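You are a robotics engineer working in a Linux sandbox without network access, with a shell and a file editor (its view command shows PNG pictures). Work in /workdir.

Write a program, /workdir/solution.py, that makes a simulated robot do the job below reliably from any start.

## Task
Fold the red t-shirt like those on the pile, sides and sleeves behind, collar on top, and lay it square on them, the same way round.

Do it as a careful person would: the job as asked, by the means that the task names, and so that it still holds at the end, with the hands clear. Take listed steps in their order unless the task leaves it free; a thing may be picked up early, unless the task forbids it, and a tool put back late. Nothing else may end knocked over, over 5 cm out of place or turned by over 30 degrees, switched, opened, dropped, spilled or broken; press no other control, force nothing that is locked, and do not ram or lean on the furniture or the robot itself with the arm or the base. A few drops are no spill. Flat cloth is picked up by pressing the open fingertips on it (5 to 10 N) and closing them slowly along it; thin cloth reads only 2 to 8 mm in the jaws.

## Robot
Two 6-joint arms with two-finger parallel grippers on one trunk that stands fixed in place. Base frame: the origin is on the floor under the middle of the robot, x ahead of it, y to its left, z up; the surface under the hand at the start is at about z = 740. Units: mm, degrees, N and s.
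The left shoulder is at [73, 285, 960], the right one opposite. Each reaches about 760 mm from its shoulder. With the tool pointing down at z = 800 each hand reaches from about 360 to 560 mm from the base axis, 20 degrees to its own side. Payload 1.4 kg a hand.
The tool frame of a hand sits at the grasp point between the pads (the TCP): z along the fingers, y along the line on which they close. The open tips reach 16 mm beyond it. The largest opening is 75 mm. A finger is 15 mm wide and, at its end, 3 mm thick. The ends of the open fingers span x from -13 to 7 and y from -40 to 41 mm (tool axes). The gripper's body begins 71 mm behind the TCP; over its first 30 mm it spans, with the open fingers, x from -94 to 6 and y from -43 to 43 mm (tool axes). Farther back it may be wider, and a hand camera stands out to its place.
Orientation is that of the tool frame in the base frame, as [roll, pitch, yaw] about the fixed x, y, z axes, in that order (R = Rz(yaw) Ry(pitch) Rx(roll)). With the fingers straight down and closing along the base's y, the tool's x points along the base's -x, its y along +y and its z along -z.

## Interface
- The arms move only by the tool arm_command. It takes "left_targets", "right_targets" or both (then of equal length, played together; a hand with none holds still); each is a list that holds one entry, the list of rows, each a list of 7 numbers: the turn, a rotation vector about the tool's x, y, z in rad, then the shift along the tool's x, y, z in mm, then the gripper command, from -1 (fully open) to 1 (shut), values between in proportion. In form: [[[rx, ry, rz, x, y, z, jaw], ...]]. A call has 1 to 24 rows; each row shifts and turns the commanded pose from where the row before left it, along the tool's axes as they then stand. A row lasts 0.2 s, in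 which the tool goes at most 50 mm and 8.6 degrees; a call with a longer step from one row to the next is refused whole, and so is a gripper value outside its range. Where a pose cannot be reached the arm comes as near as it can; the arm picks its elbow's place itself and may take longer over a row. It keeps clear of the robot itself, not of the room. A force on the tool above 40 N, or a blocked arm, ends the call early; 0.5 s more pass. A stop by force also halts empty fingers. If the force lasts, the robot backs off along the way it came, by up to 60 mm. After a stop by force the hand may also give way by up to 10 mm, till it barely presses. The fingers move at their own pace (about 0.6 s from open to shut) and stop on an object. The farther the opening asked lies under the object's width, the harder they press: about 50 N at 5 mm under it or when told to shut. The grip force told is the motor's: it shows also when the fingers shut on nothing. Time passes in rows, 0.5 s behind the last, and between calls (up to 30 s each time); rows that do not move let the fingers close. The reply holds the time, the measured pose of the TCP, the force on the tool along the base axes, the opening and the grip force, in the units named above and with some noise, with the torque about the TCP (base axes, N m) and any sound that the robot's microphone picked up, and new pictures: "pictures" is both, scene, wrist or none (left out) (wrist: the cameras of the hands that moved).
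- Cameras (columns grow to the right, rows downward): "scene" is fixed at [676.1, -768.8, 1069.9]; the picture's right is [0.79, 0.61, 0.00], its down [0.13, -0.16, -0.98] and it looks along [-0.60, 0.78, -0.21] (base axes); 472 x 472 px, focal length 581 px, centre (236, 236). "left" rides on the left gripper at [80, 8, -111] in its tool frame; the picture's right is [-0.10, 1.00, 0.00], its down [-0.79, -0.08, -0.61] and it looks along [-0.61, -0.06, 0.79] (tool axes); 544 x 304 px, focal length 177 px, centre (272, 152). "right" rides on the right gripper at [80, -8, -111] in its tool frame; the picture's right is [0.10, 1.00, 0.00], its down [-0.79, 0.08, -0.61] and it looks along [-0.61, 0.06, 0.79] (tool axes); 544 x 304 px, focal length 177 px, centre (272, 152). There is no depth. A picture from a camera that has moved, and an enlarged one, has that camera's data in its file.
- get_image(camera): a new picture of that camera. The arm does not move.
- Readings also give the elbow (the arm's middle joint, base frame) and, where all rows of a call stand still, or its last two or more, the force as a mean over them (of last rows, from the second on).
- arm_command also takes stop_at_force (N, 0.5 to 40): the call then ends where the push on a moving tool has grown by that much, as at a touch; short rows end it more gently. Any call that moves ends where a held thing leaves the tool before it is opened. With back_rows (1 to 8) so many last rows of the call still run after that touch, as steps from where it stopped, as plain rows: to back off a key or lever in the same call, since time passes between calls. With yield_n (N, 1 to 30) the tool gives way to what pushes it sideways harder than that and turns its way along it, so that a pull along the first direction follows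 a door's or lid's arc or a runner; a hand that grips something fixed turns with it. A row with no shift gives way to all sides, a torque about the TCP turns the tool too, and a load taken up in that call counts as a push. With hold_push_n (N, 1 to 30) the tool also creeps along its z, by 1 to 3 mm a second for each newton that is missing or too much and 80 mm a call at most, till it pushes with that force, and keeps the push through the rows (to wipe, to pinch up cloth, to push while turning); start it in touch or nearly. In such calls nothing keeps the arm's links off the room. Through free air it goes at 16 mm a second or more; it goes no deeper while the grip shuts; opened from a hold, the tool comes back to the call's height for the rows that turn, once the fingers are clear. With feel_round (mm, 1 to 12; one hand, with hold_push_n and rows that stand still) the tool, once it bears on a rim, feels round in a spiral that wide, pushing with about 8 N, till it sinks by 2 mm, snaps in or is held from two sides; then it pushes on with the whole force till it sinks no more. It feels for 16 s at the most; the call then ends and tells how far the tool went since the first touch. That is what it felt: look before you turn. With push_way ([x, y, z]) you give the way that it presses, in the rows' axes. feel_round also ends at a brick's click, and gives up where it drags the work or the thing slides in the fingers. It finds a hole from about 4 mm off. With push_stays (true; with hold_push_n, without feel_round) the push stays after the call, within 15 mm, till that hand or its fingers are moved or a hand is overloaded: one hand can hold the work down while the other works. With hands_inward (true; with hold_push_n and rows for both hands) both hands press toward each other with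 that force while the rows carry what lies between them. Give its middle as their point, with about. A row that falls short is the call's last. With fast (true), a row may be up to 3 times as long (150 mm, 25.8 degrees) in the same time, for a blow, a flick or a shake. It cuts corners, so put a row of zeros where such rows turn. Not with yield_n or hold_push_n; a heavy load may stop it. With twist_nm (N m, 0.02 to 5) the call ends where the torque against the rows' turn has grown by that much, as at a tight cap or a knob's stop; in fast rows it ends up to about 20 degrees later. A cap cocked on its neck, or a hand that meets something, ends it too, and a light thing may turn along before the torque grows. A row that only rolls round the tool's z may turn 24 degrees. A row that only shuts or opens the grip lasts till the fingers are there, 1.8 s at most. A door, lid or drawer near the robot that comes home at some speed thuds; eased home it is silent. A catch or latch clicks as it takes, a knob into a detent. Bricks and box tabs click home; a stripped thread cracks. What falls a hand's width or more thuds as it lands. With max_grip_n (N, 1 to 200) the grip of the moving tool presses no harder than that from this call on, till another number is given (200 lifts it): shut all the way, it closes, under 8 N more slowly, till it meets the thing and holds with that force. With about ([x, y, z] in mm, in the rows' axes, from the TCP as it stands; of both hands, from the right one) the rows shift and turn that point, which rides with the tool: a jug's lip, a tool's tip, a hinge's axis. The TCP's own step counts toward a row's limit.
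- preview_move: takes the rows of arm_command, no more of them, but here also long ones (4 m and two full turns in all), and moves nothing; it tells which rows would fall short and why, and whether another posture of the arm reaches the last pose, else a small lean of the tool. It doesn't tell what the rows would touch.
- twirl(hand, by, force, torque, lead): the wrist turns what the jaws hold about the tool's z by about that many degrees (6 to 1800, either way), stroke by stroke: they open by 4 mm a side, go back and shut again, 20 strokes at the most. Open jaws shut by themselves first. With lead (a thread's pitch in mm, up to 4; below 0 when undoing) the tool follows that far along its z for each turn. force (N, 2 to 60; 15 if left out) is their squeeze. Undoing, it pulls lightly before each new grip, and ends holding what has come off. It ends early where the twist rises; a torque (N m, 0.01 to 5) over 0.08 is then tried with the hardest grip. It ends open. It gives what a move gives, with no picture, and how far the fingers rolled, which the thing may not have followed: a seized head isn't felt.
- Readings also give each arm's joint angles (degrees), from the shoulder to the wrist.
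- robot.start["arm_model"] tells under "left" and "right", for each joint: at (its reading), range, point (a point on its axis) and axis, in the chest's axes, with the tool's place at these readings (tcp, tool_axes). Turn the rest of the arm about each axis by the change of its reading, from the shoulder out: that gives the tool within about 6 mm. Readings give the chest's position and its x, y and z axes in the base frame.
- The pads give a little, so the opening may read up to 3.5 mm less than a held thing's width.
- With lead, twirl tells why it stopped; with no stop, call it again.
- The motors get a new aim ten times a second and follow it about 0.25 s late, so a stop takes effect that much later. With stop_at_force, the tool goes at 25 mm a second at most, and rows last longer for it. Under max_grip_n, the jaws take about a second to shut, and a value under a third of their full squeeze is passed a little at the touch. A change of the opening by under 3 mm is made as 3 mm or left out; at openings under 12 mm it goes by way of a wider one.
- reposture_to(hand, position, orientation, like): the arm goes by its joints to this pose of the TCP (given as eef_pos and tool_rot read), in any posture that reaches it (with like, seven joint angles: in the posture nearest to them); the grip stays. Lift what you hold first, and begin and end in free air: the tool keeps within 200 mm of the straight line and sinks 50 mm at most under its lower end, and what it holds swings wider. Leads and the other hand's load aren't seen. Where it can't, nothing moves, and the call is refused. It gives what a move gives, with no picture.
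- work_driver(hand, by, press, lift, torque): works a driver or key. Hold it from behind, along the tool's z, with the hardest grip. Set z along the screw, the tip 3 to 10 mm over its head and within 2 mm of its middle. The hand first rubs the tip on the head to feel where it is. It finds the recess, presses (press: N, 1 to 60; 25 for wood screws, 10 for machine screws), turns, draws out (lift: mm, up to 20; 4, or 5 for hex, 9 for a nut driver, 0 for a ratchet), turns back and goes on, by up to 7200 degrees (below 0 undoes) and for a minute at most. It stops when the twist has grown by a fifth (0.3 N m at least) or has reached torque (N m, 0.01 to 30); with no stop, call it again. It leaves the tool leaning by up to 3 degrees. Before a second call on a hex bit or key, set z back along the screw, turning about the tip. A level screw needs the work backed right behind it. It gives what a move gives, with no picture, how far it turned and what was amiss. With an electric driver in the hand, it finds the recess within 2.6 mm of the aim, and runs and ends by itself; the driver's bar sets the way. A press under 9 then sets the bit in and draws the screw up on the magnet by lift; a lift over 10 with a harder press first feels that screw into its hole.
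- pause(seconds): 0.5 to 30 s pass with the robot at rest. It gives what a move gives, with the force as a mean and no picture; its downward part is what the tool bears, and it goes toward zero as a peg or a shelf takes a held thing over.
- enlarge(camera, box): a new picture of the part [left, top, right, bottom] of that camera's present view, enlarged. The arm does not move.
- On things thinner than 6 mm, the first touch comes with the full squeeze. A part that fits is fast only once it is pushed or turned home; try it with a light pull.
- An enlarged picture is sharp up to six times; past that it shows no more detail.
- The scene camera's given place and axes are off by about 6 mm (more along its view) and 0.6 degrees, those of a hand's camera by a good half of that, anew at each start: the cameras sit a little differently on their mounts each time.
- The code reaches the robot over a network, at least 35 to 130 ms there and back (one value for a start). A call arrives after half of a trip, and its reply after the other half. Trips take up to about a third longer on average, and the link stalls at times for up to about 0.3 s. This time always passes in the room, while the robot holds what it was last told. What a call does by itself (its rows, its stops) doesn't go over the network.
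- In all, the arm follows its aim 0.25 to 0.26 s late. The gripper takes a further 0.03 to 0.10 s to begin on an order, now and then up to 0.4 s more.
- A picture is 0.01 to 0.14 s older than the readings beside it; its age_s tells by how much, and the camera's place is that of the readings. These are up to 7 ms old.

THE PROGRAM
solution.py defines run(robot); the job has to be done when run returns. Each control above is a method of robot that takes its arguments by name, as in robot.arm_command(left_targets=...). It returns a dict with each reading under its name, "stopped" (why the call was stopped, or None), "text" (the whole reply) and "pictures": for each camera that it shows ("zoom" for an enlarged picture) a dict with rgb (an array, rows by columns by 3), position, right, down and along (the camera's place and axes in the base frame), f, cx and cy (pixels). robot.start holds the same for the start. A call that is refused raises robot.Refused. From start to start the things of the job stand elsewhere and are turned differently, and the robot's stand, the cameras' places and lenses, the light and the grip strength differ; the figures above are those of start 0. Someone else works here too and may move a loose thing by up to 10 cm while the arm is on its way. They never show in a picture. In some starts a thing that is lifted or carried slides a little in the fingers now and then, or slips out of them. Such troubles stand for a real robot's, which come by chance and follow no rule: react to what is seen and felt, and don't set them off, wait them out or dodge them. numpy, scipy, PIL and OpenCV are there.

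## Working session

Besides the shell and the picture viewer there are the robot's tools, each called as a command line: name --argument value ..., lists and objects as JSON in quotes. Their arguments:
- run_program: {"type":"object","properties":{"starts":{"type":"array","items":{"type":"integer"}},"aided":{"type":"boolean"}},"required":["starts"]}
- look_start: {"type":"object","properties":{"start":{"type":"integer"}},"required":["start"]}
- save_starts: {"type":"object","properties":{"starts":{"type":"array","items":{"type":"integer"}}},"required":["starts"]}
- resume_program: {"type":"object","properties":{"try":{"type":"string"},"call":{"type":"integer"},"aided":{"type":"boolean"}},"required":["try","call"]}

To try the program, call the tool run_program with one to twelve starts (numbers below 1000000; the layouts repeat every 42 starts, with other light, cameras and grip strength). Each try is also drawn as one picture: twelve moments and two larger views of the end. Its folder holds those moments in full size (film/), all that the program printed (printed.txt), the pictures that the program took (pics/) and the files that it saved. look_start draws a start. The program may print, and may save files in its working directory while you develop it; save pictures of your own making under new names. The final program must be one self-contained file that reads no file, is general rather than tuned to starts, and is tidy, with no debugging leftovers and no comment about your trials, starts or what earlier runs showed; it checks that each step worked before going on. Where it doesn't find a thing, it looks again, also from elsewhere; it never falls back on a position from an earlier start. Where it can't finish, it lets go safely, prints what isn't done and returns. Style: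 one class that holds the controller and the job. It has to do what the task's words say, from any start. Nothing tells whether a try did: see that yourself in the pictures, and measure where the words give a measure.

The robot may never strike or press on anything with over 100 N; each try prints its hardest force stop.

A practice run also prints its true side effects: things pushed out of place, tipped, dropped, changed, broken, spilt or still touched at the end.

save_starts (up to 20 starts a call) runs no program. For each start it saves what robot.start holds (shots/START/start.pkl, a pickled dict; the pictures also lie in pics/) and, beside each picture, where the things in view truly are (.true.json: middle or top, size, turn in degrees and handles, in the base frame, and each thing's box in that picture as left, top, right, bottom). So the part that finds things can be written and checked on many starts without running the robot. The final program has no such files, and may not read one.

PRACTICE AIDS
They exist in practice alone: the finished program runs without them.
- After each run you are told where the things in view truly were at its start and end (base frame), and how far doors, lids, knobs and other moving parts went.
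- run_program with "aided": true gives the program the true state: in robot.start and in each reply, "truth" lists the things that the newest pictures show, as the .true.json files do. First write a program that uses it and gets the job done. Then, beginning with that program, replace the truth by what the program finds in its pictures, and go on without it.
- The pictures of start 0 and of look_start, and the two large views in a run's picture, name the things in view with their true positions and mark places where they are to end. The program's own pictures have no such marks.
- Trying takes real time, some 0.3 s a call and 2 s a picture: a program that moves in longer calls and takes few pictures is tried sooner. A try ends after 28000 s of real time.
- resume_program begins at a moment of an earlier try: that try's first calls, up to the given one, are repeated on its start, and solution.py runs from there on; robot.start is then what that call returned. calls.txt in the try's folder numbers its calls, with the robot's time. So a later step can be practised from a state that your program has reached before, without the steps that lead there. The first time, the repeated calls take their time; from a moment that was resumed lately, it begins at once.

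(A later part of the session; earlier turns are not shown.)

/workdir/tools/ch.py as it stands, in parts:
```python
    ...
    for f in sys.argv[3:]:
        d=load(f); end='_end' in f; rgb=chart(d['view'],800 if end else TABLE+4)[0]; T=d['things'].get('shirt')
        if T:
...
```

```bash
cd /workdir && for n in 114 115 116 117 118 119; do echo "== $n"; cut -c1-200 runs/015_start$n/log.txt | grep -v "cal off" | grep -v -E "^ +(File|try|~|s\.|self|if|raise)| pile | heap |lay aim|lay ready" | tail -n 34; done
```

```text
== 114
0 cal B84
114 hang corner 0 error [-41.7  98.7   5.4]
122 hang caught 1.9 [ 4.4 -9.   6.2] span 406.2091789086786
131 lay laid [564.6 -89.9 756. ] [ 478.5 -517.2  758.7] [[559, -97, 741], [316, -307, 749], [481, -514, 760], [541, -105, 781], [422, -309, 746]]
142 first open 0.43 neck [ 427.9 -424.1  740. ] 31.3 misfit 1.79 err [   0.2 -120.3   -6. ] [[278, 214, 2], [-35, 158, 9], [-4, -116, 13], [277, 200, 20], [62, 103, 6]]
142 first edges [145.  88.  16.  -0.  -0.  -0.  -0.  -0.] [177. 193. 208.   0.   0.   0.   0.   0.]
142 first fallback
154 lift pinch l [ 408.  -214.3  758.1] [ 14.  -18.4  -4.2] lean 39 r 621 t 5.6 6.3 2.4 53.0
163 lift pinch r [ 505.1 -352.3  761.1] [  2.7  -0.5 -13.3] lean 1 r 448 t 9.0 7.1 7.0 10.7
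164 lift squeeze 7.0 10.6
165 lift span 158.20874760711135 {'left': np.float64(-91.63487769089153), 'right': np.float64(-64.75525767595582)}
172 lay2 hangs [ 597.3 -184.9 1124.7] [ 669.1 -325.6 1139.5] [[570, -149, 957], [566, -185, 1018], [652, -389, 973], [725, -316, 901], [624, -257, 1109]]
189 flat open 0.38 neck [ 283.1 -414.7  740. ] 21.7 misfit 1.23 err [-22.6 -10.8 -25. ] [[146, 157, 2], [52, 104, 1], [170, -116, 1], [268, -44, 3], [25, 2, 25]]
189 flat edges [134. 146. 153. 103.  91.  -0.  -0.  -0.] [ 99. 127. 150.  91.   0.   0.   0.   0.]
189 flat fallback
197 strip open 0.38 neck [ 281.  -414.4  740. ] 26.4 misfit 1.07 err [-24.7 -10.5 -25. ] [[160, 143, 2], [62, 98, 1], [161, -131, 1], [265, -67, 3], [27, -2, 25]]
197 strip edges [138. 162. 171. 123. 116.  -0.  -0.  -0.] [ 88. 113. 132. 103.   0.   0.   0.   0.]
197 strip fallback
197 strip w [104. 104.]
207 lift pinch l [ 302.5 -307.7  760.2] [ 14.9 -21.7  -2. ] lean 48 r 654 t 5.8 6.8 3.4 45.0
216 lift pinch r [ 381.4 -468.5  760.7] [  2.4  -1.5 -11.1] lean 0 r 363 t 9.2 8.8 7.9 5.5
217 lift squeeze 7.9 5.7
219 lift span 159.37516538506173 {'left': np.float64(-94.01442372344351), 'right': np.float64(-64.86227014514878)}
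227 over hangs [ 408.4   48.3 1167.7] [ 422.5 -108.7 1176.8] [[391, 103, 1095], [402, 61, 1154], [400, -92, 921], [482, -117, 1008], [373, -34, 1125]]
230 low low [244.7  32.3 965.8] [ 261.7 -118.8  966.8] [[226, 94, 902], [239, 51, 956], [300, -101, 783], [329, -125, 793], [217, -42, 916]]
232 low set [400.   49.5 809.6] [ 420.7 -108.8  810.8] [[336, 113, 783], [391, 69, 806], [302, -102, 783], [335, -129, 769], [364, -23, 820]]
240 end {'name': 'red t-shirt', 'centre': [343.0, -64.0, 797.0], 'corners': [[299.0, 46.0, 805.0], [258.0, -150.0, 798.0], [442.0, -140.0, 799.0], [400.0, 79.0, 788.0]], 'top_z': 838.0, 'own_corners':
265 back [-1.3 -4.1  0. ] -1.269483312517341 [431.0, -334.0, 780.0] [434.0, -332.0, 780.0]
== 115
0 cal B110
115 hang corner 0 error [ 16.3 -15.8   0.6]
118 hang caught 2.1 [ 16.2   2.6 -21.4] span 396.6286886368358
127 lay laid [565.4 -67.1 769.7] [ 480.7 -475.6  758.7] [[547, -40, 763], [352, -232, 758], [485, -474, 758], [234, -145, 746], [301, -396, 743]]
138 first open 0.68 neck [ 301.  -399.5  740. ] 35.7 misfit 0.16 err [-0.2 -5.9 -2. ] [[433, 132, 5], [143, 106, 18], [96, -191, 13], [100, 245, 6], [4, 5, 2]]
138 first edges [123. 181. 220. 114.  59.  -0.  -0.  -0.] [128. 216. 235. 206.   0.   0.   0.   0.]
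148 lift pinch l [ 277.2 -280.8  762.7] [  8.5 -19.4  -7. ] lean 34 r 620 t 4.7 5.7 3.0 50.4
158 lift pinch r [ 406.  -460.3  759.6] [  1.2  -1.  -16.2] lean 0 r 381 t 9.2 8.4 4.1 17.8
159 lift squeeze 4.1 18.2
160 lift span 205.98194866869585 {'left': np.float64(-105.09937216508453), 'right': np.float64(-64.76203231141858)}
166 lay2 hangs [ 589.2 -130.8 1121.1] [ 676.4 -316.1 1124.2] [[624, -131, 742], [713, -310, 772], [718, -341, 1062], [551, -105, 994], [603, -236, 1086]]
180 flat open 0.83 neck [ 281.5 -372.6  740. ] 6.4 misfit 0.81 err [-1.7 20.  -1. ] [[334, 243, 3], [418, -13, 10], [175, -136, 13], [58, 184, 1], [-1, -20, 1]]
180 flat edges [109. 143. 161. 175.  92.  74.  53.  39.] [178. 204. 195. 212. 232. 244. 133.  36.]
190 sleeve2 pinch r [ 490.1 -453.8  761.2] [  2.2  -3.3 -16.7] lean 1 r 457 t 4.4 6.6 2.5 51.1
202 sleeve3 pinch r [ 344.9 -211.8  762.3] [  1.8   3.5 -18. ] lean 2 r 298 t 4.4 7.0 3.9 38.6
211 strip open 0.43 neck [ 449.6 -233.8  740. ] -26.7 misfit 0.75 err [188.4 139.8  -3. ] [[-5, 112, 3], [219, -56, 12], [27, -139, 17], [-16, -120, 30], [-106, -209, 3]]
211 strip edges [237. 119. 103.  83.  -0.  -0.  -0.  -0.] [107. 102.  84.  25.   0.   0.   0.   0.]
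211 strip fallback
211 strip w [88. 72.]
218 lift pinch l [ 275.4 -314.9  759.5] [-4.  -7.2 -3.9] lean 38 r 651 t 3.2 3.6 0.0 39.5
222 lift pinch r [ 301.1 -444.1  761. ] [  6.5   1.9 -18. ] lean 2 r 281 t 4.2 7.2 3.5 36.3
241 lift pinch l [ 283.7 -312.5  762.2] [ -1.3 -15.   -8.1] lean 39 r 652 t 9.0 9.5 2.3 27.8
242 lift squeeze 2.3 26.8
251 lift pinch r [ 307.2 -443.3  758.9] [ 10.8   4.9 -14.4] lean 3 r 286 t 8.9 9.9 8.5 7.0
252 lift squeeze 8.5 6.5
253 lift span 116.13347468014223 {'left': np.float64(-77.97810371923093), 'right': np.float64(-65.02196255708253)}
262 over hangs [ 415.2   35.5 1179.5] [ 403.9  -79.1 1182.2] [[446, 10, 785], [450, -18, 836], [442, -95, 1067], [459, -5, 1042], [382, -24, 1156]]
265 low low [251.9  53.5 973. ] [243.2 -60.  975.7] [[442, 6, 783], [445, -40, 804], [290, -77, 862], [318, 19, 828], [222, -5, 947]]
267 low set [417.9  35.4 808.8] [409.7 -77.1 812.6] [[443, 5, 783], [454, -35, 785], [329, -103, 803], [341, 27, 802], [384, -18, 827]]
274 end {'name': 'red t-shirt', 'centre': [356.0, -30.0, 806.0], 'corners': [[277.0, 58.0, 792.0], [289.0, -104.0, 801.0], [440.0, -105.0, 812.0], [439.0, 28.0, 788.0]], 'top_z': 867.0, 'own_corners':
295 back [-4.1  3.6  0. ] -0.7441457151568329 [452.0, -333.0, 780.0] [457.0, -335.0, 780.0]
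== 116
0 cal B135
110 hang corner 0 error [ 0.4  6.1 10.1]
114 hang caught 2.4 [ 25.2   0.8 -18.8] span 393.76313996747695
122 lay laid [561.9 -59.3 757.9] [ 481.2 -471.4  761.4] [[559, -33, 767], [358, -228, 757], [486, -471, 760], [247, -132, 743], [308, -385, 742]]
133 first open 0.67 neck [ 308.5 -389.2  740. ] 36.2 misfit 0.35 err [ 1.3 -3.8 -2. ] [[430, 125, 5], [136, 100, 17], [93, -187, 12], [102, 244, 3], [1, 4, 2]]
133 first edges [125. 200. 211. 118.  -0.  -0.  -0.  -0.] [130. 214. 240. 207.   0.   0.   0.   0.]
142 lift pinch l [ 280.2 -242.8  758.5] [  6.  -12.5  -3.2] lean 28 r 586 t 4.2 6.4 2.7 58.0
146 lift pinch r [ 441.7 -461.2  760.8] [  2.7   1.7 -16.9] lean 1 r 414 t 4.5 6.7 3.0 58.5
147 lift span 262.3428529594164 {'left': np.float64(-104.12929189957988), 'right': np.float64(-64.86478164096066)}
154 lay2 hangs [ 577.3 -101.8 1116.1] [ 690.8 -340.6 1111.2] [[639, -99, 760], [733, -365, 793], [740, -381, 1125], [541, -55, 1025], [604, -228, 1052]]
168 flat open 0.92 neck [ 394.6 -510.9  740. ] 56.8 misfit 0.78 err [ 124.3 -117.6   -2. ] [[462, 67, 2], [290, -174, 5], [3, -54, 10], [227, 319, 1], [30, 168, 2]]
168 flat edges [ 78.  60.  94. 130. 168. 157.  78.  28.] [167. 221. 274. 299. 300. 179. 136. 111.]
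168 flat fallback
176 sleeve2 pinch r [ 447.6 -497.6  759.1] [  3.5  -5.1 -14.1] lean 1 r 435 t 4.0 6.9 3.3 58.7
188 sleeve3 pinch r [ 285.4 -173.7  762. ] [  0.7   0.9 -17.4] lean 0 r 258 t 4.3 8.1 2.7 57.9
198 strip open 0.5 neck [ 259.8 -402.2  740. ] 10.7 misfit 0.84 err [  2.5 -13.9  -2. ] [[394, 201, 16], [371, -73, 12], [128, 15, 17], [111, 54, 41], [0, 14, 2]]
198 strip edges [38. 33. 26. 16. 21. 45. 49. -0.] [110. 113. 128. 146. 169. 190. 210. 217.]
198 strip w [72. 98.]
208 lift pinch l [ 255.5 -312.4  761.9] [ 11.9 -19.9  -1.5] lean 44 r 643 t 5.8 5.2 2.7 50.2
211 lift pinch r [ 305.2 -443.8  760.5] [  2.9   2.5 -15.4] lean 1 r 284 t 3.4 6.9 1.8 41.9
212 lift span 125.09003640218495 {'left': np.float64(-98.06003818597398), 'right': np.float64(-64.79196459457492)}
221 over hangs [ 394.4   68.3 1180.5] [ 402.4  -54.9 1186.8] [[453, 19, 789], [433, -1, 790], [425, -15, 1049], [408, 97, 1082], [355, -1, 1177]]
224 low low [232.5  58.3 976.9] [241.9 -64.4 977.2] [[454, 24, 784], [435, 4, 783], [282, -31, 839], [258, 93, 876], [192, -8, 964]]
226 low set [395.6  71.8 808.2] [405.1 -52.1 809.6] [[454, 23, 783], [435, 1, 784], [296, -21, 800], [328, 93, 781], [376, 8, 831]]
236 end {'name': 'red t-shirt', 'centre': [345.0, 9.0, 802.0], 'corners': [[261.0, 67.0, 793.0], [284.0, -81.0, 802.0], [443.0, -60.0, 783.0], [438.0, 57.0, 805.0]], 'top_z': 866.0, 'own_corners': [[4
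260 back [-4.6 -2.8  0. ] -0.1461959469772598 [435.0, -322.0, 780.0] [441.0, -320.0, 780.0]
== 117
0 cal C749
105 hang corner 0 error [ 0.5 -5.9 10.7]
109 hang caught 3.1 [ 24.3   2.5 -12.9] span 389.937596450472
118 lay laid [ 572.2 -119.9  753.8] [ 463.7 -519.2  760.2] [[574, -95, 752], [339, -274, 758], [474, -519, 753], [254, -160, 745], [289, -416, 743]]
123 first open 0.64 neck [ 287.3 -419.   740. ] 30.1 misfit 0.26 err [-1.5 -2.8 -2. ] [[410, 136, 12], [117, 99, 18], [113, -189, 19], [102, 240, 5], [3, 2, 2]]
123 first edges [122. 178. 219. 111.  53.  -0.  -0.  -0.] [130. 213. 237. 205. 147.  58.   0.   0.]
123 unfold corner [ 338.8 -274.2  758. ]
130 unfold nip [-0.2  0.   0.4] 1.8 [0.5, -0.2, 0.3]
131 unfold raised [ 572.7 -119.3  753.3] [ 360.8 -276.4  786.3] [[574, -95, 752], [352, -260, 776], [481, -526, 760], [255, -160, 745], [289, -416, 742]]
134 unfold out [ 572.8 -119.8  753.3] [ 701.7 -335.5  786.9] [[574, -95, 752], [644, -324, 747], [478, -530, 759], [260, -158, 745], [289, -415, 742]]
147 flat open 0.8 neck [ 291.1 -419.9  740. ] 29.7 misfit 0.29 err [-1.7 -3.7 -2. ] [[402, 154, 11], [369, -16, 10], [122, -205, 17], [102, 242, 5], [3, 2, 2]]
147 flat edges [125. 184. 218. 153. 131. 106.  76.  18.] [132. 214. 238. 207. 150. 142. 126. 154.]
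159 hem0 pinch r [ 552.  -116.9  758. ] [  6.5   0.8 -17.1] lean 5 r 525 t 5.4 6.7 3.5 59.7
181 sleeve2 pinch r [ 490.4 -517.2  755.4] [  6.6  -7.7 -12.4] lean 2 r 482 t 8.6 8.8 3.3 59.4
192 sleeve3 pinch r [ 311.2 -199.   756.5] [ -0.6   0.7 -14. ] lean 0 r 271 t 3.8 6.6 3.1 60.4
202 strip open 0.47 neck [ 289.3 -412.6  740. ] 27.2 misfit 0.13 err [-2.4 -3.4 -2. ] [[402, 111, 4], [366, -18, 8], [118, -11, 17], [107, 48, 18], [4, 2, 2]]
202 strip edges [77. 80. 81. 83. 83. 84. 77. -0.] [ 84.  86.  90.  95. 100. 112. 115.   0.]
202 strip w [80. 83.]
214 drag pinch r [ 278.2 -346.1  758.5] [  8.2   2.7 -14.4] lean 2 r 223 t 8.7 8.8 3.7 10.0
215 drag squeeze 3.7 10.1
222 dragged open 0.47 neck [ 263.3 -384.7  740. ] 16.4 misfit 0.13 err [-4.4 -4.5 -2. ] [[381, 160, 4], [369, 14, 8], [119, -9, 17], [95, 54, 16], [6, 3, 2]]
222 dragged edges [78. 79. 78. 77. 73. -0. -0. -0.] [ 86.  92.  97. 104. 114.   0.   0.   0.]
235 lift pinch l [ 272.6 -312.7  760.4] [ 11.6 -24.   -2.7] lean 47 r 649 t 9.0 6.7 7.7 6.8
237 lift squeeze 7.7 6.8
241 lift pinch r [ 307.8 -439.9  760. ] [  4.1   2.2 -15.3] lean 1 r 285 t 4.4 8.0 4.2 60.0
243 lift span 111.64578269720425 {'left': np.float64(-87.23198922030207), 'right': np.float64(-65.33720661066938)}
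251 over hangs [ 401.    34.6 1179.5] [ 408.6  -74.6 1189. ] [[479, 39, 812], [458, -46, 817], [438, -12, 1109], [420, 36, 1120], [387, -32, 1176]]
254 low low [238.2  27.3 978.4] [242.9 -79.5 978.6] [[476, 40, 771], [443, -58, 786], [280, -13, 897], [268, 34, 916], [222, -36, 970]]
256 low set [404.4  36.1 811.6] [413.  -71.8 811.4] [[477, 45, 767], [443, -60, 783], [353, -17, 792], [354, 52, 796], [391, -24, 815]]
268 end {'name': 'red t-shirt', 'centre': [363.0, -23.0, 800.0], 'corners': [[276.0, 57.0, 800.0], [283.0, -108.0, 793.0], [462.0, -82.0, 827.0], [464.0, 58.0, 768.0]], 'top_z': 836.0, 'own_corners': 
294 back [-2.4 -1.8  0. ] -0.1526227439037129 [377.0, -297.0, 780.0] [380.0, -295.0, 780.0]
== 118
0 cal C751
108 hang corner 0 error [ 0.5  4.  10.3]
111 hang caught 2.6 [25.2  3.   0.3] span 390.10502062738675
120 lay laid [ 575.  -106.2  756.1] [ 465.6 -505.6  761.2] [[583, -90, 748], [341, -267, 761], [469, -504, 760], [270, -147, 742], [300, -404, 744]]
125 first open 0.62 neck [ 296.1 -407.   740. ] 28.5 misfit 0.29 err [-3.4 -3.5 -2. ] [[404, 142, 7], [107, 102, 21], [102, -193, 23], [102, 241, 2], [5, 1, 2]]
125 first edges [128. 182. 218. 106.  39.  -0.  -0.  -0.] [132. 213. 237. 205. 149.  43.   0.   0.]
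125 unfold corner [ 341.5 -266.5  761. ]
132 unfold nip [ 0.9 -0.1 -0.4] 1.5 [-0.4, 0.2, 0.9]
133 unfold raised [ 575.1 -104.5  754.3] [ 365.2 -267.7  789.5] [[583, -90, 747], [351, -261, 774], [477, -529, 763], [271, -147, 742], [299, -404, 742]]
136 unfold out [ 575.4 -104.7  754.7] [ 717.1 -338.   794.7] [[583, -90, 748], [666, -312, 750], [477, -530, 763], [272, -147, 742], [299, -404, 742]]
148 flat open 0.76 neck [ 299.4 -402.5  740. ] 28.1 misfit 0.31 err [-0.1  1.  -2. ] [[396, 148, 7], [355, -6, 16], [99, -212, 15], [97, 238, 2], [0, -1, 2]]
148 flat edges [130. 185. 211. 149. 122.  83.  30.  -0.] [132. 213. 236. 205. 150. 139. 133. 149.]
158 hem0 pinch r [ 563.6 -116.2  755.2] [ -2.    2.3 -12. ] lean 7 r 536 t 4.2 6.7 4.4 54.5
180 sleeve2 pinch r [ 500.  -506.   757.9] [  3.   -1.4 -13.9] lean 0 r 486 t 8.9 6.8 6.7 6.9
182 sleeve2 squeeze 6.7 6.8
196 sleeve3 pinch r [ 318.8 -167.4  756. ] [  1.2  -0.  -12.6] lean 1 r 291 t 3.4 8.6 3.3 54.1
208 strip open 0.41 neck [ 301.4 -401.5  740. ] 25.5 misfit 0.19 err [-1. -2. -2.] [[379, 143, 2], [366, -37, 7], [120, -27, 22], [128, 21, 32], [2, 1, 2]]
208 strip edges [64. 61. 60. 66. 72. 75. 70. -0.] [ 65.  72.  78.  82.  92. 120. 129.   0.]
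208 strip w [72. 72.]
  stopped drag stopped in row 11 (right hand): the held thing left the tool; the commanded pose is now the measured one
Traceback (most recent call last):
core.Setback: stopped in row 11 (right hand): the held thing left the tool
== 119
0 cal C753
111 hang corner 0 error [ 22.9 -23.3  -1.8]
114 hang caught 2.2 [ 11.1   1.3 -18.9] span 400.1878069420654
  stopped lay stopped in row 13 (left hand): the force on the tool passed its limit at 40 N (the readings are from after the
Traceback (most recent call last):
core.Setback: stopped in row 13 (left hand): the force on the tool passed its limit at 40 N (the readings are from after the stop)
```

```bash
cd /workdir && python3 tools/ch.py 4 0.62 runs/015_start{108,109,113,117}/*_first.png runs/015_start{108,109,113,117}/*_strip.png  runs/015_start{114,115,116,117}/*_flat.png
```

```text
(no output)
```

View /workdir/view/m.jpg

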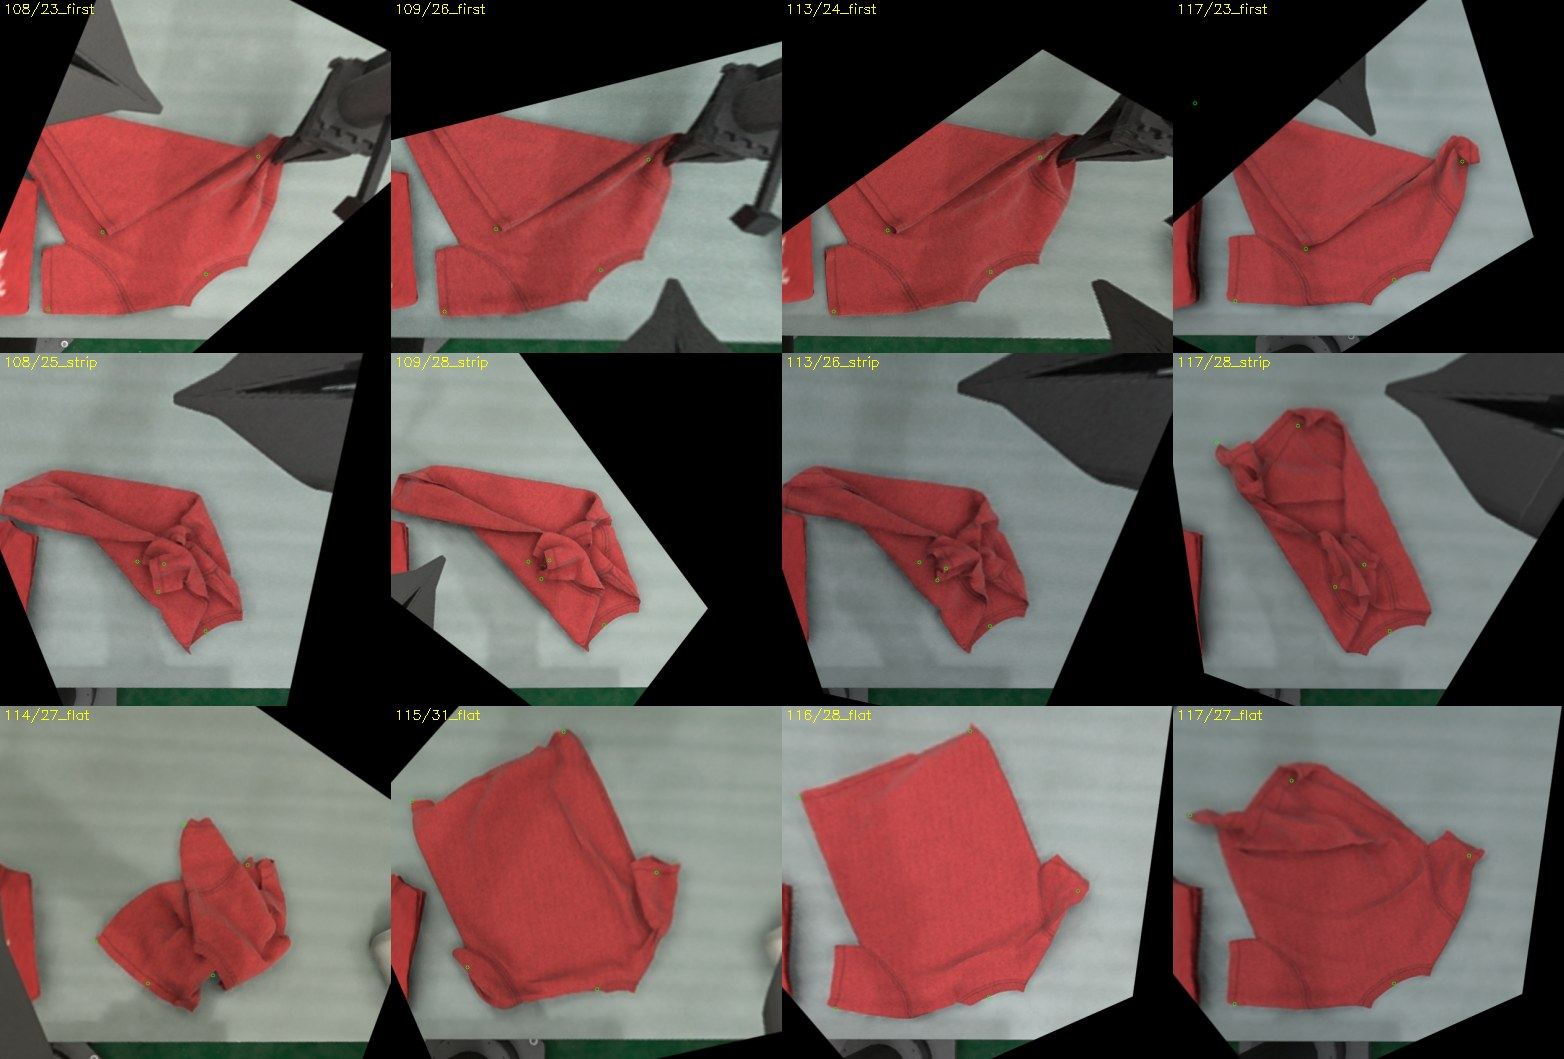

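```bash
cd /workdir && cat > tools/mm.py <<'E'
"""equal-height montage: mm.py cols height files"""
import sys,cv2,numpy as np
cols=int(sys.argv[1]); H=int(sys.argv[2]); ims=[]
for f in sys.argv[3:]:
    im=cv2.imread(f)
    if im is None: continue
    k=min(H/im.shape[0],1560/cols/im.shape[1]); im=cv2.resize(im,None,fx=k,fy=k,interpolation=cv2.INTER_AREA)
    cv2.putText(im,f.split('start')[-1][:-4],(3,13),0,0.45,(0,255,255),1); ims.append(im)
rows=[]
for i in range(0,len(ims),cols):
    r=ims[i:i+cols]; h=max(x.shape[0] for x in r); rows.append(np.hstack([np.pad(x,((0,h-x.shape[0]),(0,2),(0,0))) for x in r]))
w=max(r.shape[1] for r in rows); cv2.imwrite('/workdir/view/m.jpg',np.vstack([np.pad(r,((0,2),(0,w-r.shape[1]),(0,0))) for r in rows]),[1,88])
E
python3 tools/mm.py 6 330 $(for n in 108 109 117; do ls runs/015_start$n/*_{lift,over,low,end}_scene.png | sort; ls runs/015_start$n/*_end.png; done)
```

```text
(no output)
```

View /workdir/view/m.jpg

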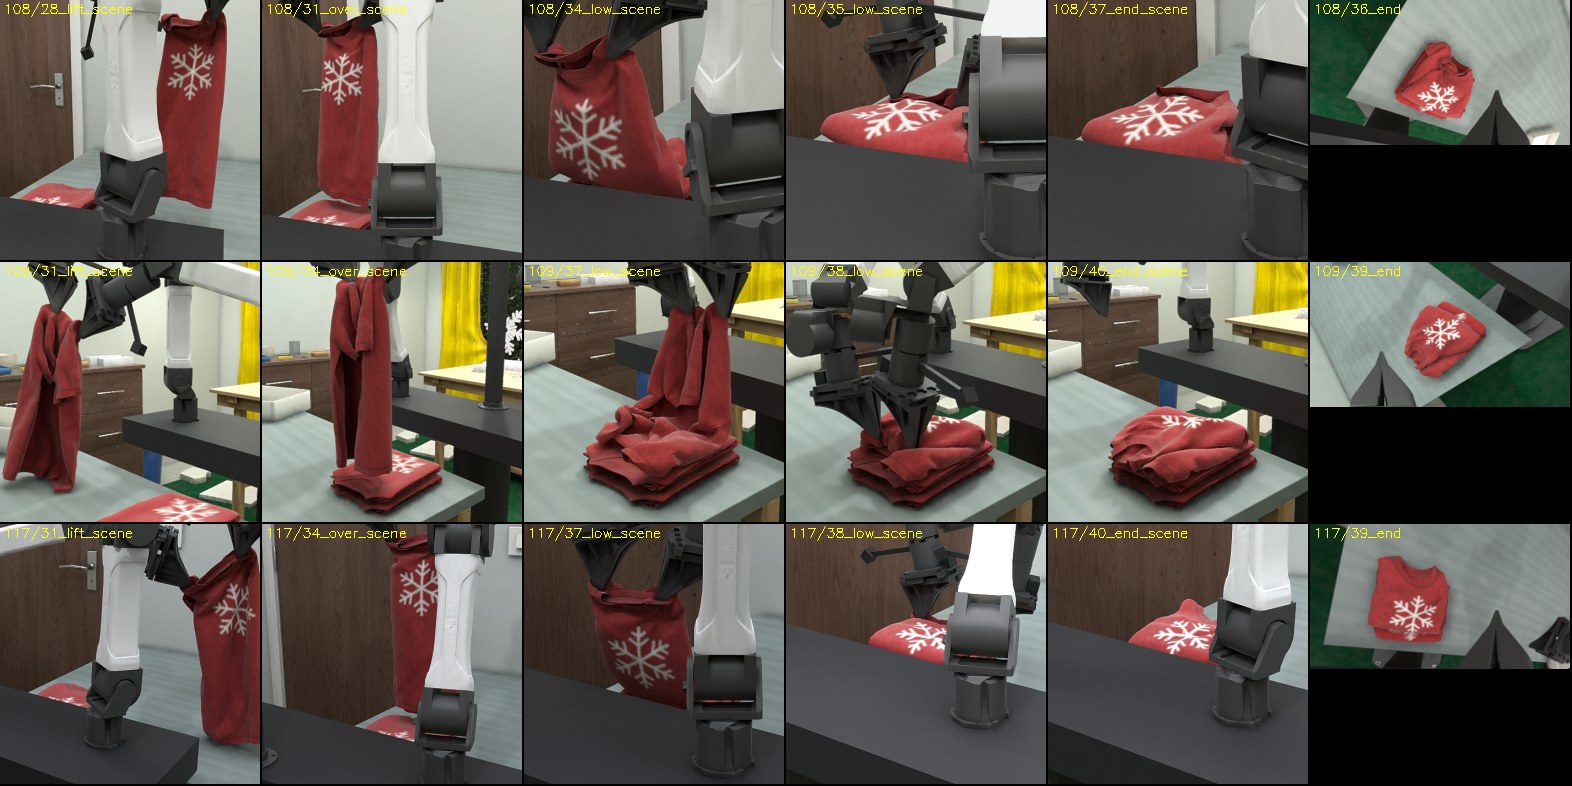

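```bash
cd /workdir && python3 tools/ch.py 4 1.02 runs/015_start{108,109,111,113,115,116,117}/*_end.png runs/015_start117/*_pile.png; ls runs/015_start117/film; python3 - <<'E'
import re
for n in (108,109,113,117):
    for l in open(f'/workdir/runs/015_start{n}/log.txt'):
        if " end {" in l: print(n,l[:900])
E
```

```text
00_0s.png
01_22s.png
02_39s.png
03_62s.png
04_78s.png
05_100s.png
06_127s.png
07_152s.png
08_181s.png
09_215s.png
10_263s.png
11_298s.png
108 222 end {'name': 'red t-shirt', 'centre': [354.0, -37.0, 800.0], 'corners': [[289.0, 57.0, 799.0], [288.0, -146.0, 779.0], [447.0, -92.0, 797.0], [477.0, 39.0, 771.0]], 'top_z': 833.0, 'own_corners': [[484.0, 31.0, 767.0], [424.0, -84.0, 783.0], [313.0, -26.0, 814.0], [330.0, 38.0, 800.0]], 'lies_open': 0.24, 'neck': [423.0, -34.0, 829.0]} {'name': 'folded red t-shirt', 'centre': [356.0, -27.0, 771.0], 'size': [189.0, 229.0, 21.0], 'yaw': -93.0, 'tilt': 0, 'foot_top_z': [761.0, 782.0]}

109 242 end {'name': 'red t-shirt', 'centre': [363.0, -11.0, 799.0], 'corners': [[275.0, 67.0, 805.0], [302.0, -122.0, 797.0], [473.0, -57.0, 799.0], [458.0, 81.0, 785.0]], 'top_z': 832.0, 'own_corners': [[476.0, 40.0, 798.0], [448.0, -64.0, 789.0], [313.0, -6.0, 807.0], [354.0, 26.0, 797.0]], 'lies_open': 0.26, 'neck': [471.0, -10.0, 792.0]} {'name': 'folded red t-shirt', 'centre': [359.0, -10.0, 771.0], 'size': [189.0, 229.0, 21.0], 'yaw': -84.0, 'tilt': 0, 'foot_top_z': [761.0, 782.0]}

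113 219 end {'name': 'red t-shirt', 'centre': [375.0, -23.0, 802.0], 'corners': [[298.0, 67.0, 807.0], [346.0, -133.0, 807.0], [467.0, -93.0, 791.0], [474.0, 98.0, 766.0]], 'top_z': 841.0, 'own_corners': [[473.0, 95.0, 755.0], [462.0, -71.0, 789.0], [336.0, -37.0, 799.0], [344.0, 24.0, 799.0]], 'lies_open': 0.23, 'neck': [450.0, 4.0, 815.0]} {'name': 'folded red t-shirt', 'centre': [372.0, -17.0, 771.0], 'size': [189.0, 229.0, 21.0], 'yaw': -86.0, 'tilt': 0, 'foot_top_z': [761.0, 782.0]}

117 268 end {'name': 'red t-shirt', 'centre': [363.0, -23.0, 800.0], 'corners': [[276.0, 57.0, 800.0], [283.0, -108.0, 793.0], [462.0, -82.0, 827.0], [464.0, 58.0, 768.0]], 'top_z': 836.0, 'own_corners': [[476.0, 39.0, 767.0], [441.0, -66.0, 783.0], [349.0, -24.0, 792.0], [348.0, 47.0, 798.0]], 'lies_open': 0.23, 'neck': [456.0, -21.0, 796.0]} {'name': 'folded red t-shirt', 'centre': [349.0, -28.0, 771.0], 'size': [189.0, 229.0, 21.0], 'yaw': -86.0, 'tilt': 0, 'foot_top_z': [761.0, 782.0]}
Traceback (most recent call last):
  File "/workdir/tools/ch.py", line 21, in <module>
    grid(ims,int(sys.argv[1]),float(sys.argv[2]),[name(f) for f in sys.argv[3:]])
    ~~~~^^^^^^^^^^^^^^^^^^^^^^^^^^^^^^^^^^^^^^^^^^^^^^^^^^^^^^^^^^^^^^^^^^^^^^^^^
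  File "/workdir/tools/ch.py", line 12, in grid
    ims+=[0*ims[0]]*(-len(ims)%cols); cv2.imwrite('/workdir/view/m.jpg',np.vstack([np.hstack(ims[i:i+cols]) for i in range(0,len(ims),cols)]),[1,88])
                                                                                   ~~~~~~~~~^^^^^^^^^^^^^^^
ValueError: all the input array dimensions except for the concatenation axis must match exactly, but along dimension 0, the array at index 0 has size 367 and the array at index 3 has size 581
```

View /workdir/view/m.jpg

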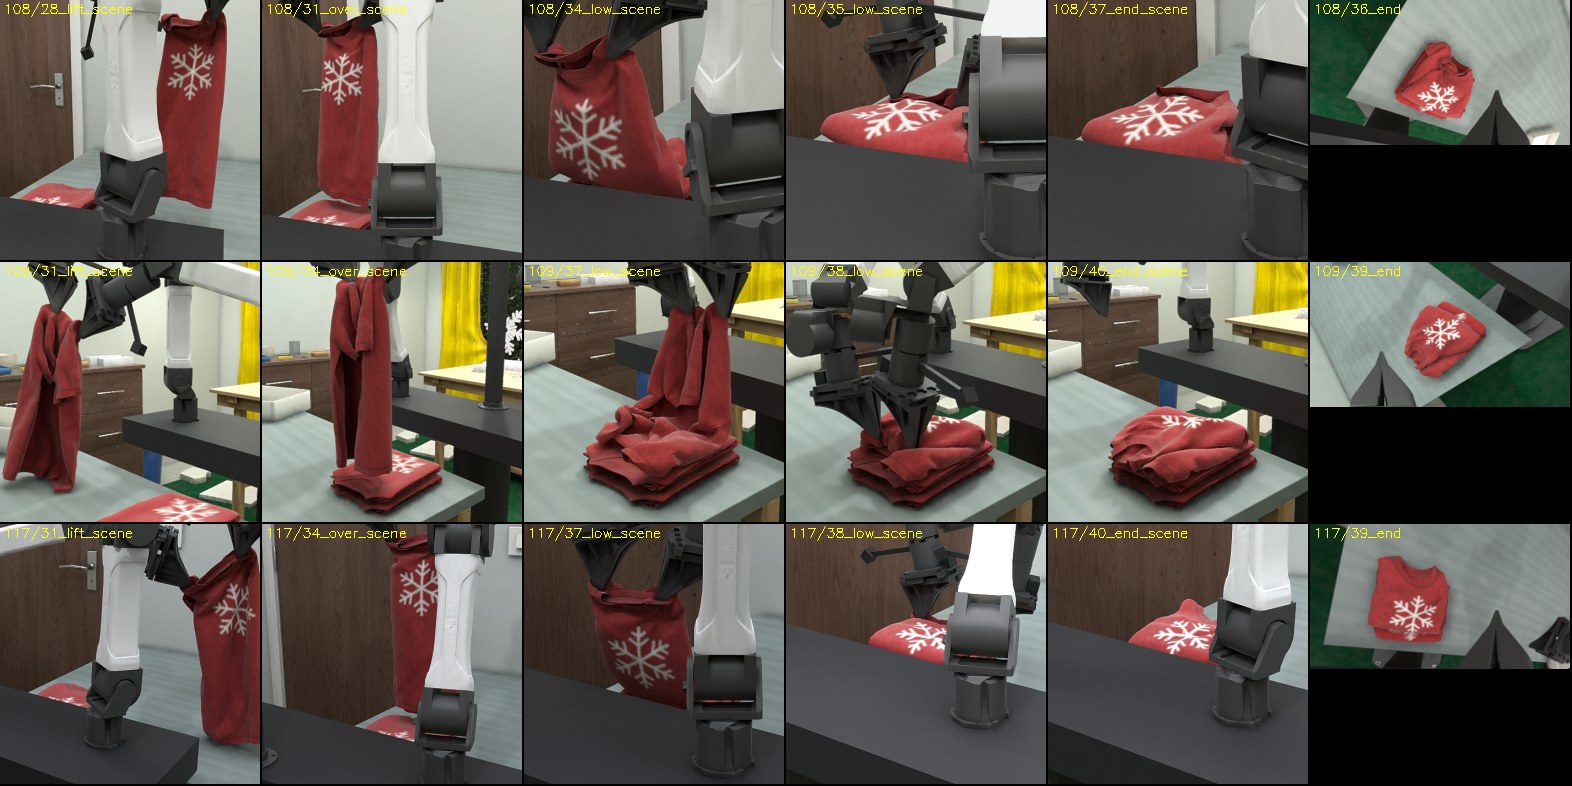

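```bash
cd /workdir && sed -i "s/end='_end' in f;/end='_end' in f or '_pile' in f;/" tools/ch.py && python3 tools/ch.py 4 1.02 runs/015_start{108,109,111,113,115,116,117}/*_end.png runs/015_start117/*_pile.png
```

```text
(no output)
```

View /workdir/view/m.jpg

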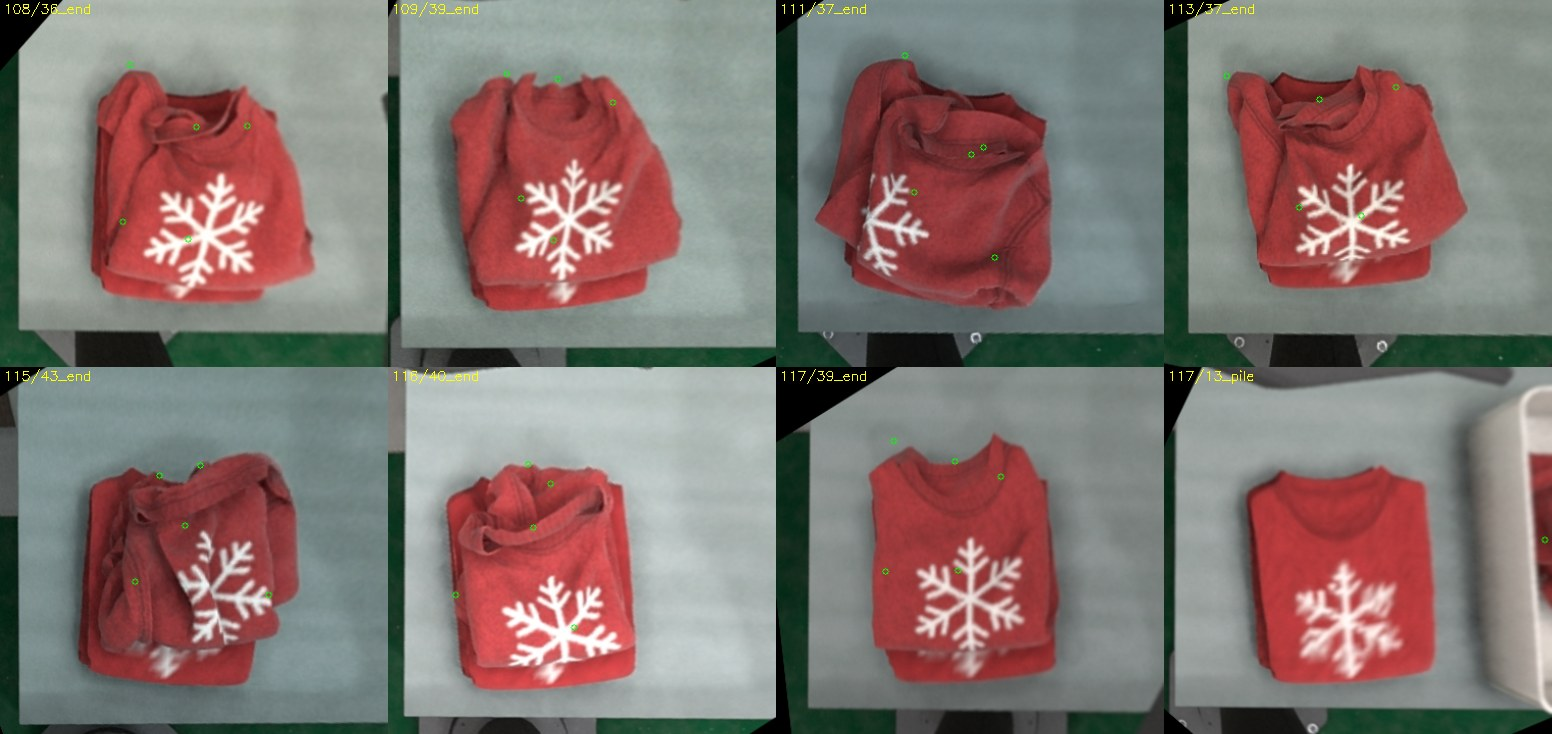

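```bash
cd /workdir && python3 tools/mm.py 4 300 $(for n in 108 113 117; do ls runs/015_start$n/*_{over,low}.png | sort; done) $(ls runs/015_start116/*_lay2*.png) runs/015_start116/*_flat_scene.png
```

```text
(no output)
```

View /workdir/view/m.jpg

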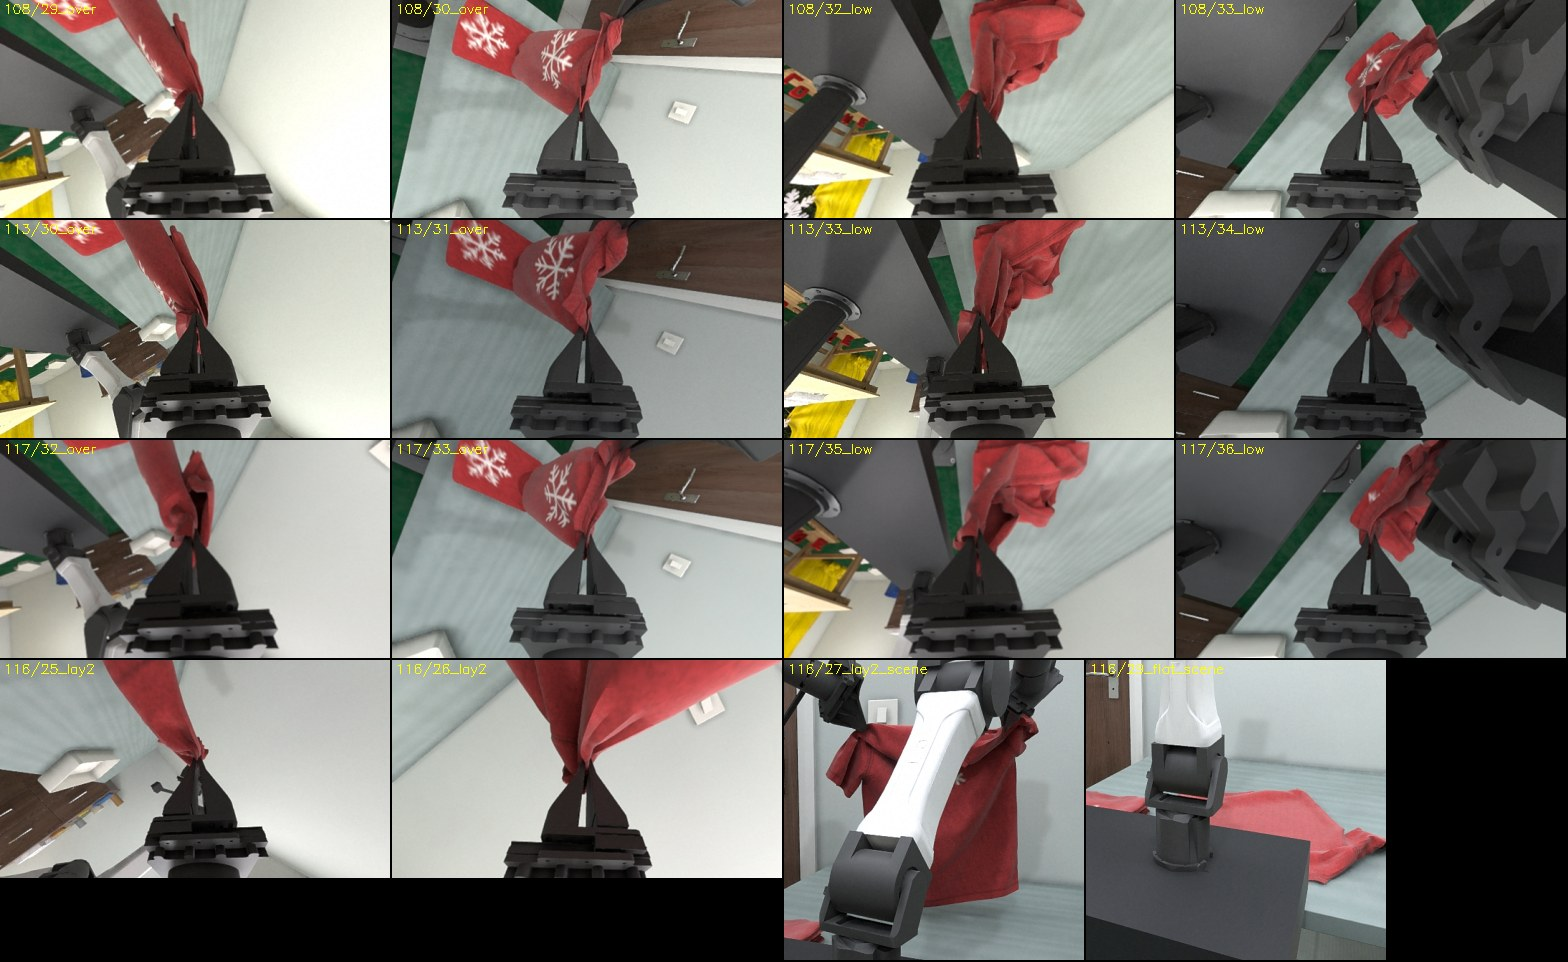

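```bash
cd /workdir
grep -A6 "lay" runs/015_start119/trace.txt | tail -n 4 | cut -c1-330; echo; grep " hang " runs/015_start114/trace.txt | cut -c1-330 | awk '{print $1,$2,$4,$6,$7,$8,$9,$15,$16,$17,$18,$24,$25,$26,$27,$28}' | head -n 24; echo; grep -E " (lift|over|low) " runs/015_start109/trace.txt | cut -d'|' -f1 | cut -c1-200
python3 tools/mm.py 4 240 runs/015_start110/13_pile.png $(ls runs/015_start114/*_hang.png | tail -n 7) $(ls runs/015_start119/*_hang.png | tail -n 4) $(ls runs/015_start115/*_hang.png | tail -n 4)
```

```text
72 arm lay 116.7 601 L [419, -82, 1192] [0.0, 0.4, -2.2] 2.2 59.8 R [428, -493, 1203] [0.6, -0.4, 0.8] 2.6 60.4 | [[411.0, -65.0, 1190.0], [373.0, -280.0, 1020.0], [424.0, -485.0, 1204.0], [410.0, -206.0, 892.0]] [401.0, -433.0, 1007.0] 0.17 
73 arm lay 119.7 628 L [270, -60, 1070] [0.3, 1.2, -0.4] 2.2 60.4 R [150, -459, 1065] [0.7, 1.1, -0.6] 2.6 60.2 | [[270.0, -45.0, 1081.0], [181.0, -243.0, 891.0], [148.0, -454.0, 1065.0], [227.0, -177.0, 762.0]] [159.0, -400.0, 862.0] 0.15 
74 arm lay 123.2 664 L [577, -158, 777] [-1.0, 1.1, -0.3] 1.9 60.1 R [463, -560, 759] [0.8, -0.3, -0.5] 2.6 60.0 | [[556.0, -125.0, 758.0], [348.0, -311.0, 757.0], [464.0, -556.0, 756.0], [237.0, -212.0, 745.0]] [289.0, -466.0, 742.0] 0.65 stopped in row 13 (left hand): the force on the tool passed its limit at 40 N (the reading

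58 arm 109.5 L [355, -65, 1055] R [465, -197, 1373] | [[525.0, -256.0, 970.0], [459.0,
59 get 109.5 L [355, -65, 1055] R [465, -197, 1373] | [[525.0, -256.0, 970.0], [458.0,
60 pau 110.8 L [355, -65, 1054] R [465, -197, 1373] | [[533.0, -252.0, 970.0], [459.0,
61 get 110.8 L [355, -65, 1054] R [465, -197, 1373] | [[532.0, -253.0, 970.0], [459.0,
62 arm 112.3 L [357, -65, 1018] R [465, -197, 1373] | [[530.0, -253.0, 970.0], [461.0,
63 get 112.3 L [357, -65, 1018] R [465, -197, 1373] | [[530.0, -253.0, 970.0], [461.0,
64 pau 113.5 L [356, -66, 1017] R [465, -197, 1373] | [[530.0, -253.0, 970.0], [461.0,
65 get 113.5 L [356, -66, 1017] R [465, -197, 1373] | [[530.0, -254.0, 970.0], [461.0,
66 arm 115.5 L [508, -224, 954] R [465, -197, 1373] | [[539.0, -264.0, 973.0], [479.0,
67 arm 116.5 L [545, -267, 979] R [465, -197, 1373] | [[551.0, -291.0, 981.0], [483.0,
68 arm 122.1 L [544, -269, 981] R [465, -197, 1373] | [[540.0, -285.0, 977.0], [482.0,

112 arm lift 191.1 1258 L [263, -314, 814] [-0.4, 2.2, 0.2] 56.1 0.1 R [308, -422, 808] [0.2, -0.5, 0.2] 56.6 0.2 
113 arm lift 192.2 1266 L [264, -315, 764] [-1.8, 3.3, -0.2] 56.1 0.1 R [308, -423, 762] [0.2, -0.5, -0.6] 56.6 0.0 
114 arm lift 193.0 1278 L [265, -314, 758] [-1.1, 3.2, 0.6] 56.1 0.1 R [308, -423, 762] [0.2, 1.0, -0.3] 56.6 0.1 
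115 arm lift 202.1 1548 L [277, -340, 756] [0.0, 1.6, 6.9] 7.8 6.2 R [308, -423, 762] [0.5, 0.1, 0.1] 56.6 0.1 
116 arm lift 203.2 1592 L [277, -340, 756] [-1.3, 0.9, 8.1] 7.8 5.9 R [308, -423, 762] [-0.8, 0.3, -0.2] 56.6 0.1 
117 arm lift 212.2 1721 L [277, -340, 756] [-0.1, 1.4, 6.9] 7.8 5.6 R [310, -420, 746] [-0.8, 0.6, 8.2] 8.4 7.1 
118 arm lift 213.4 1734 L [277, -340, 756] [-0.9, 1.3, 7.8] 7.8 5.8 R [310, -420, 746] [-0.6, -0.6, 7.7] 8.4 7.4 
119 arm lift 214.7 1751 L [276, -336, 758] [1.0, -1.1, 2.8] 7.8 5.8 R [304, -418, 763] [0.0, -0.9, -0.7] 4.6 47.9 
120 arm lift 217.6 1785 L [343, -322, 1087] [-1.0, 0.7, 0.5] 5.0 51.0 R [359, -395, 1126] [-1.3, 0.7, -1.3] 4.5 47.7 
121 enl lift 217.6 1788 L [343, -322, 1087] [-1.0, 0.7, 0.5] 5.0 51.0 R [359, -395, 1126] [-1.3, 0.7, -1.3] 4.5 47.7 
122 arm lift 221.1 1832 L [404, 40, 1188] [-1.0, 0.0, -2.9] 5.0 51.0 R [416, -48, 1193] [1.6, -0.5, 0.5] 4.3 47.7 
123 pau over 222.7 1848 L [404, 40, 1189] [-0.8, -0.6, -0.9] 5.0 51.0 R [416, -48, 1193] [-0.6, 0.2, 0.5] 4.3 47.7 
124 get over 222.7 1850 L [404, 40, 1189] [-0.8, -0.6, -0.9] 5.0 51.0 R [416, -48, 1193] [-0.6, 0.2, 0.5] 4.3 47.7 
125 get over 222.7 1852 L [404, 40, 1189] [-0.8, -0.6, -0.9] 5.0 51.0 R [416, -48, 1193] [-0.6, 0.2, 0.5] 4.3 47.7 
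126 enl over 222.7 1855 L [404, 40, 1189] [-0.8, -0.6, -0.9] 5.0 51.0 R [416, -48, 1193] [-0.6, 0.2, 0.5] 4.3 47.7 
127 arm over 225.6 1888 L [250, 25, 983] [0.4, -1.4, 0.7] 5.0 51.1 R [253, -60, 982] [0.4, 0.6, 0.3] 4.3 47.0 
128 get low 225.6 1891 L [250, 25, 983] [0.4, -1.4, 0.7] 5.0 51.1 R [253, -60, 982] [0.4, 0.6, 0.3] 4.3 47.0 
129 get low 225.6 1893 L [250, 25, 983] [0.4, -1.4, 0.7] 5.0 51.1 R [253, -60, 982] [0.4, 0.6, 0.3] 4.3 47.0 
130 enl low 225.6 1896 L [250, 25, 983] [0.4, -1.4, 0.7] 5.0 51.1 R [253, -60, 982] [0.4, 0.6, 0.3] 4.3 47.0 
131 arm low 228.3 1934 L [413, 38, 810] [-2.6, -0.2, 2.2] 5.0 51.0 R [423, -46, 811] [-1.7, -0.4, 1.7] 4.3 47.5 
132 enl low 228.3 1936 L [413, 38, 810] [-2.6, -0.2, 2.2] 5.0 51.0 R [423, -46, 811] [-1.7, -0.4, 1.7] 4.3 47.5 
133 arm low 234.0 2003 L [415, 39, 810] [-0.1, 0.7, -0.1] 32.1 0.0 R [425, -46, 811] [0.3, -0.1, 0.5] 32.3 0.1 
134 arm low 235.5 2020 L [444, 45, 872] [-2.3, 1.2, -0.4] 32.1 0.1 R [455, -43, 872] [-0.3, -0.1, -0.1] 32.3 0.0 
```

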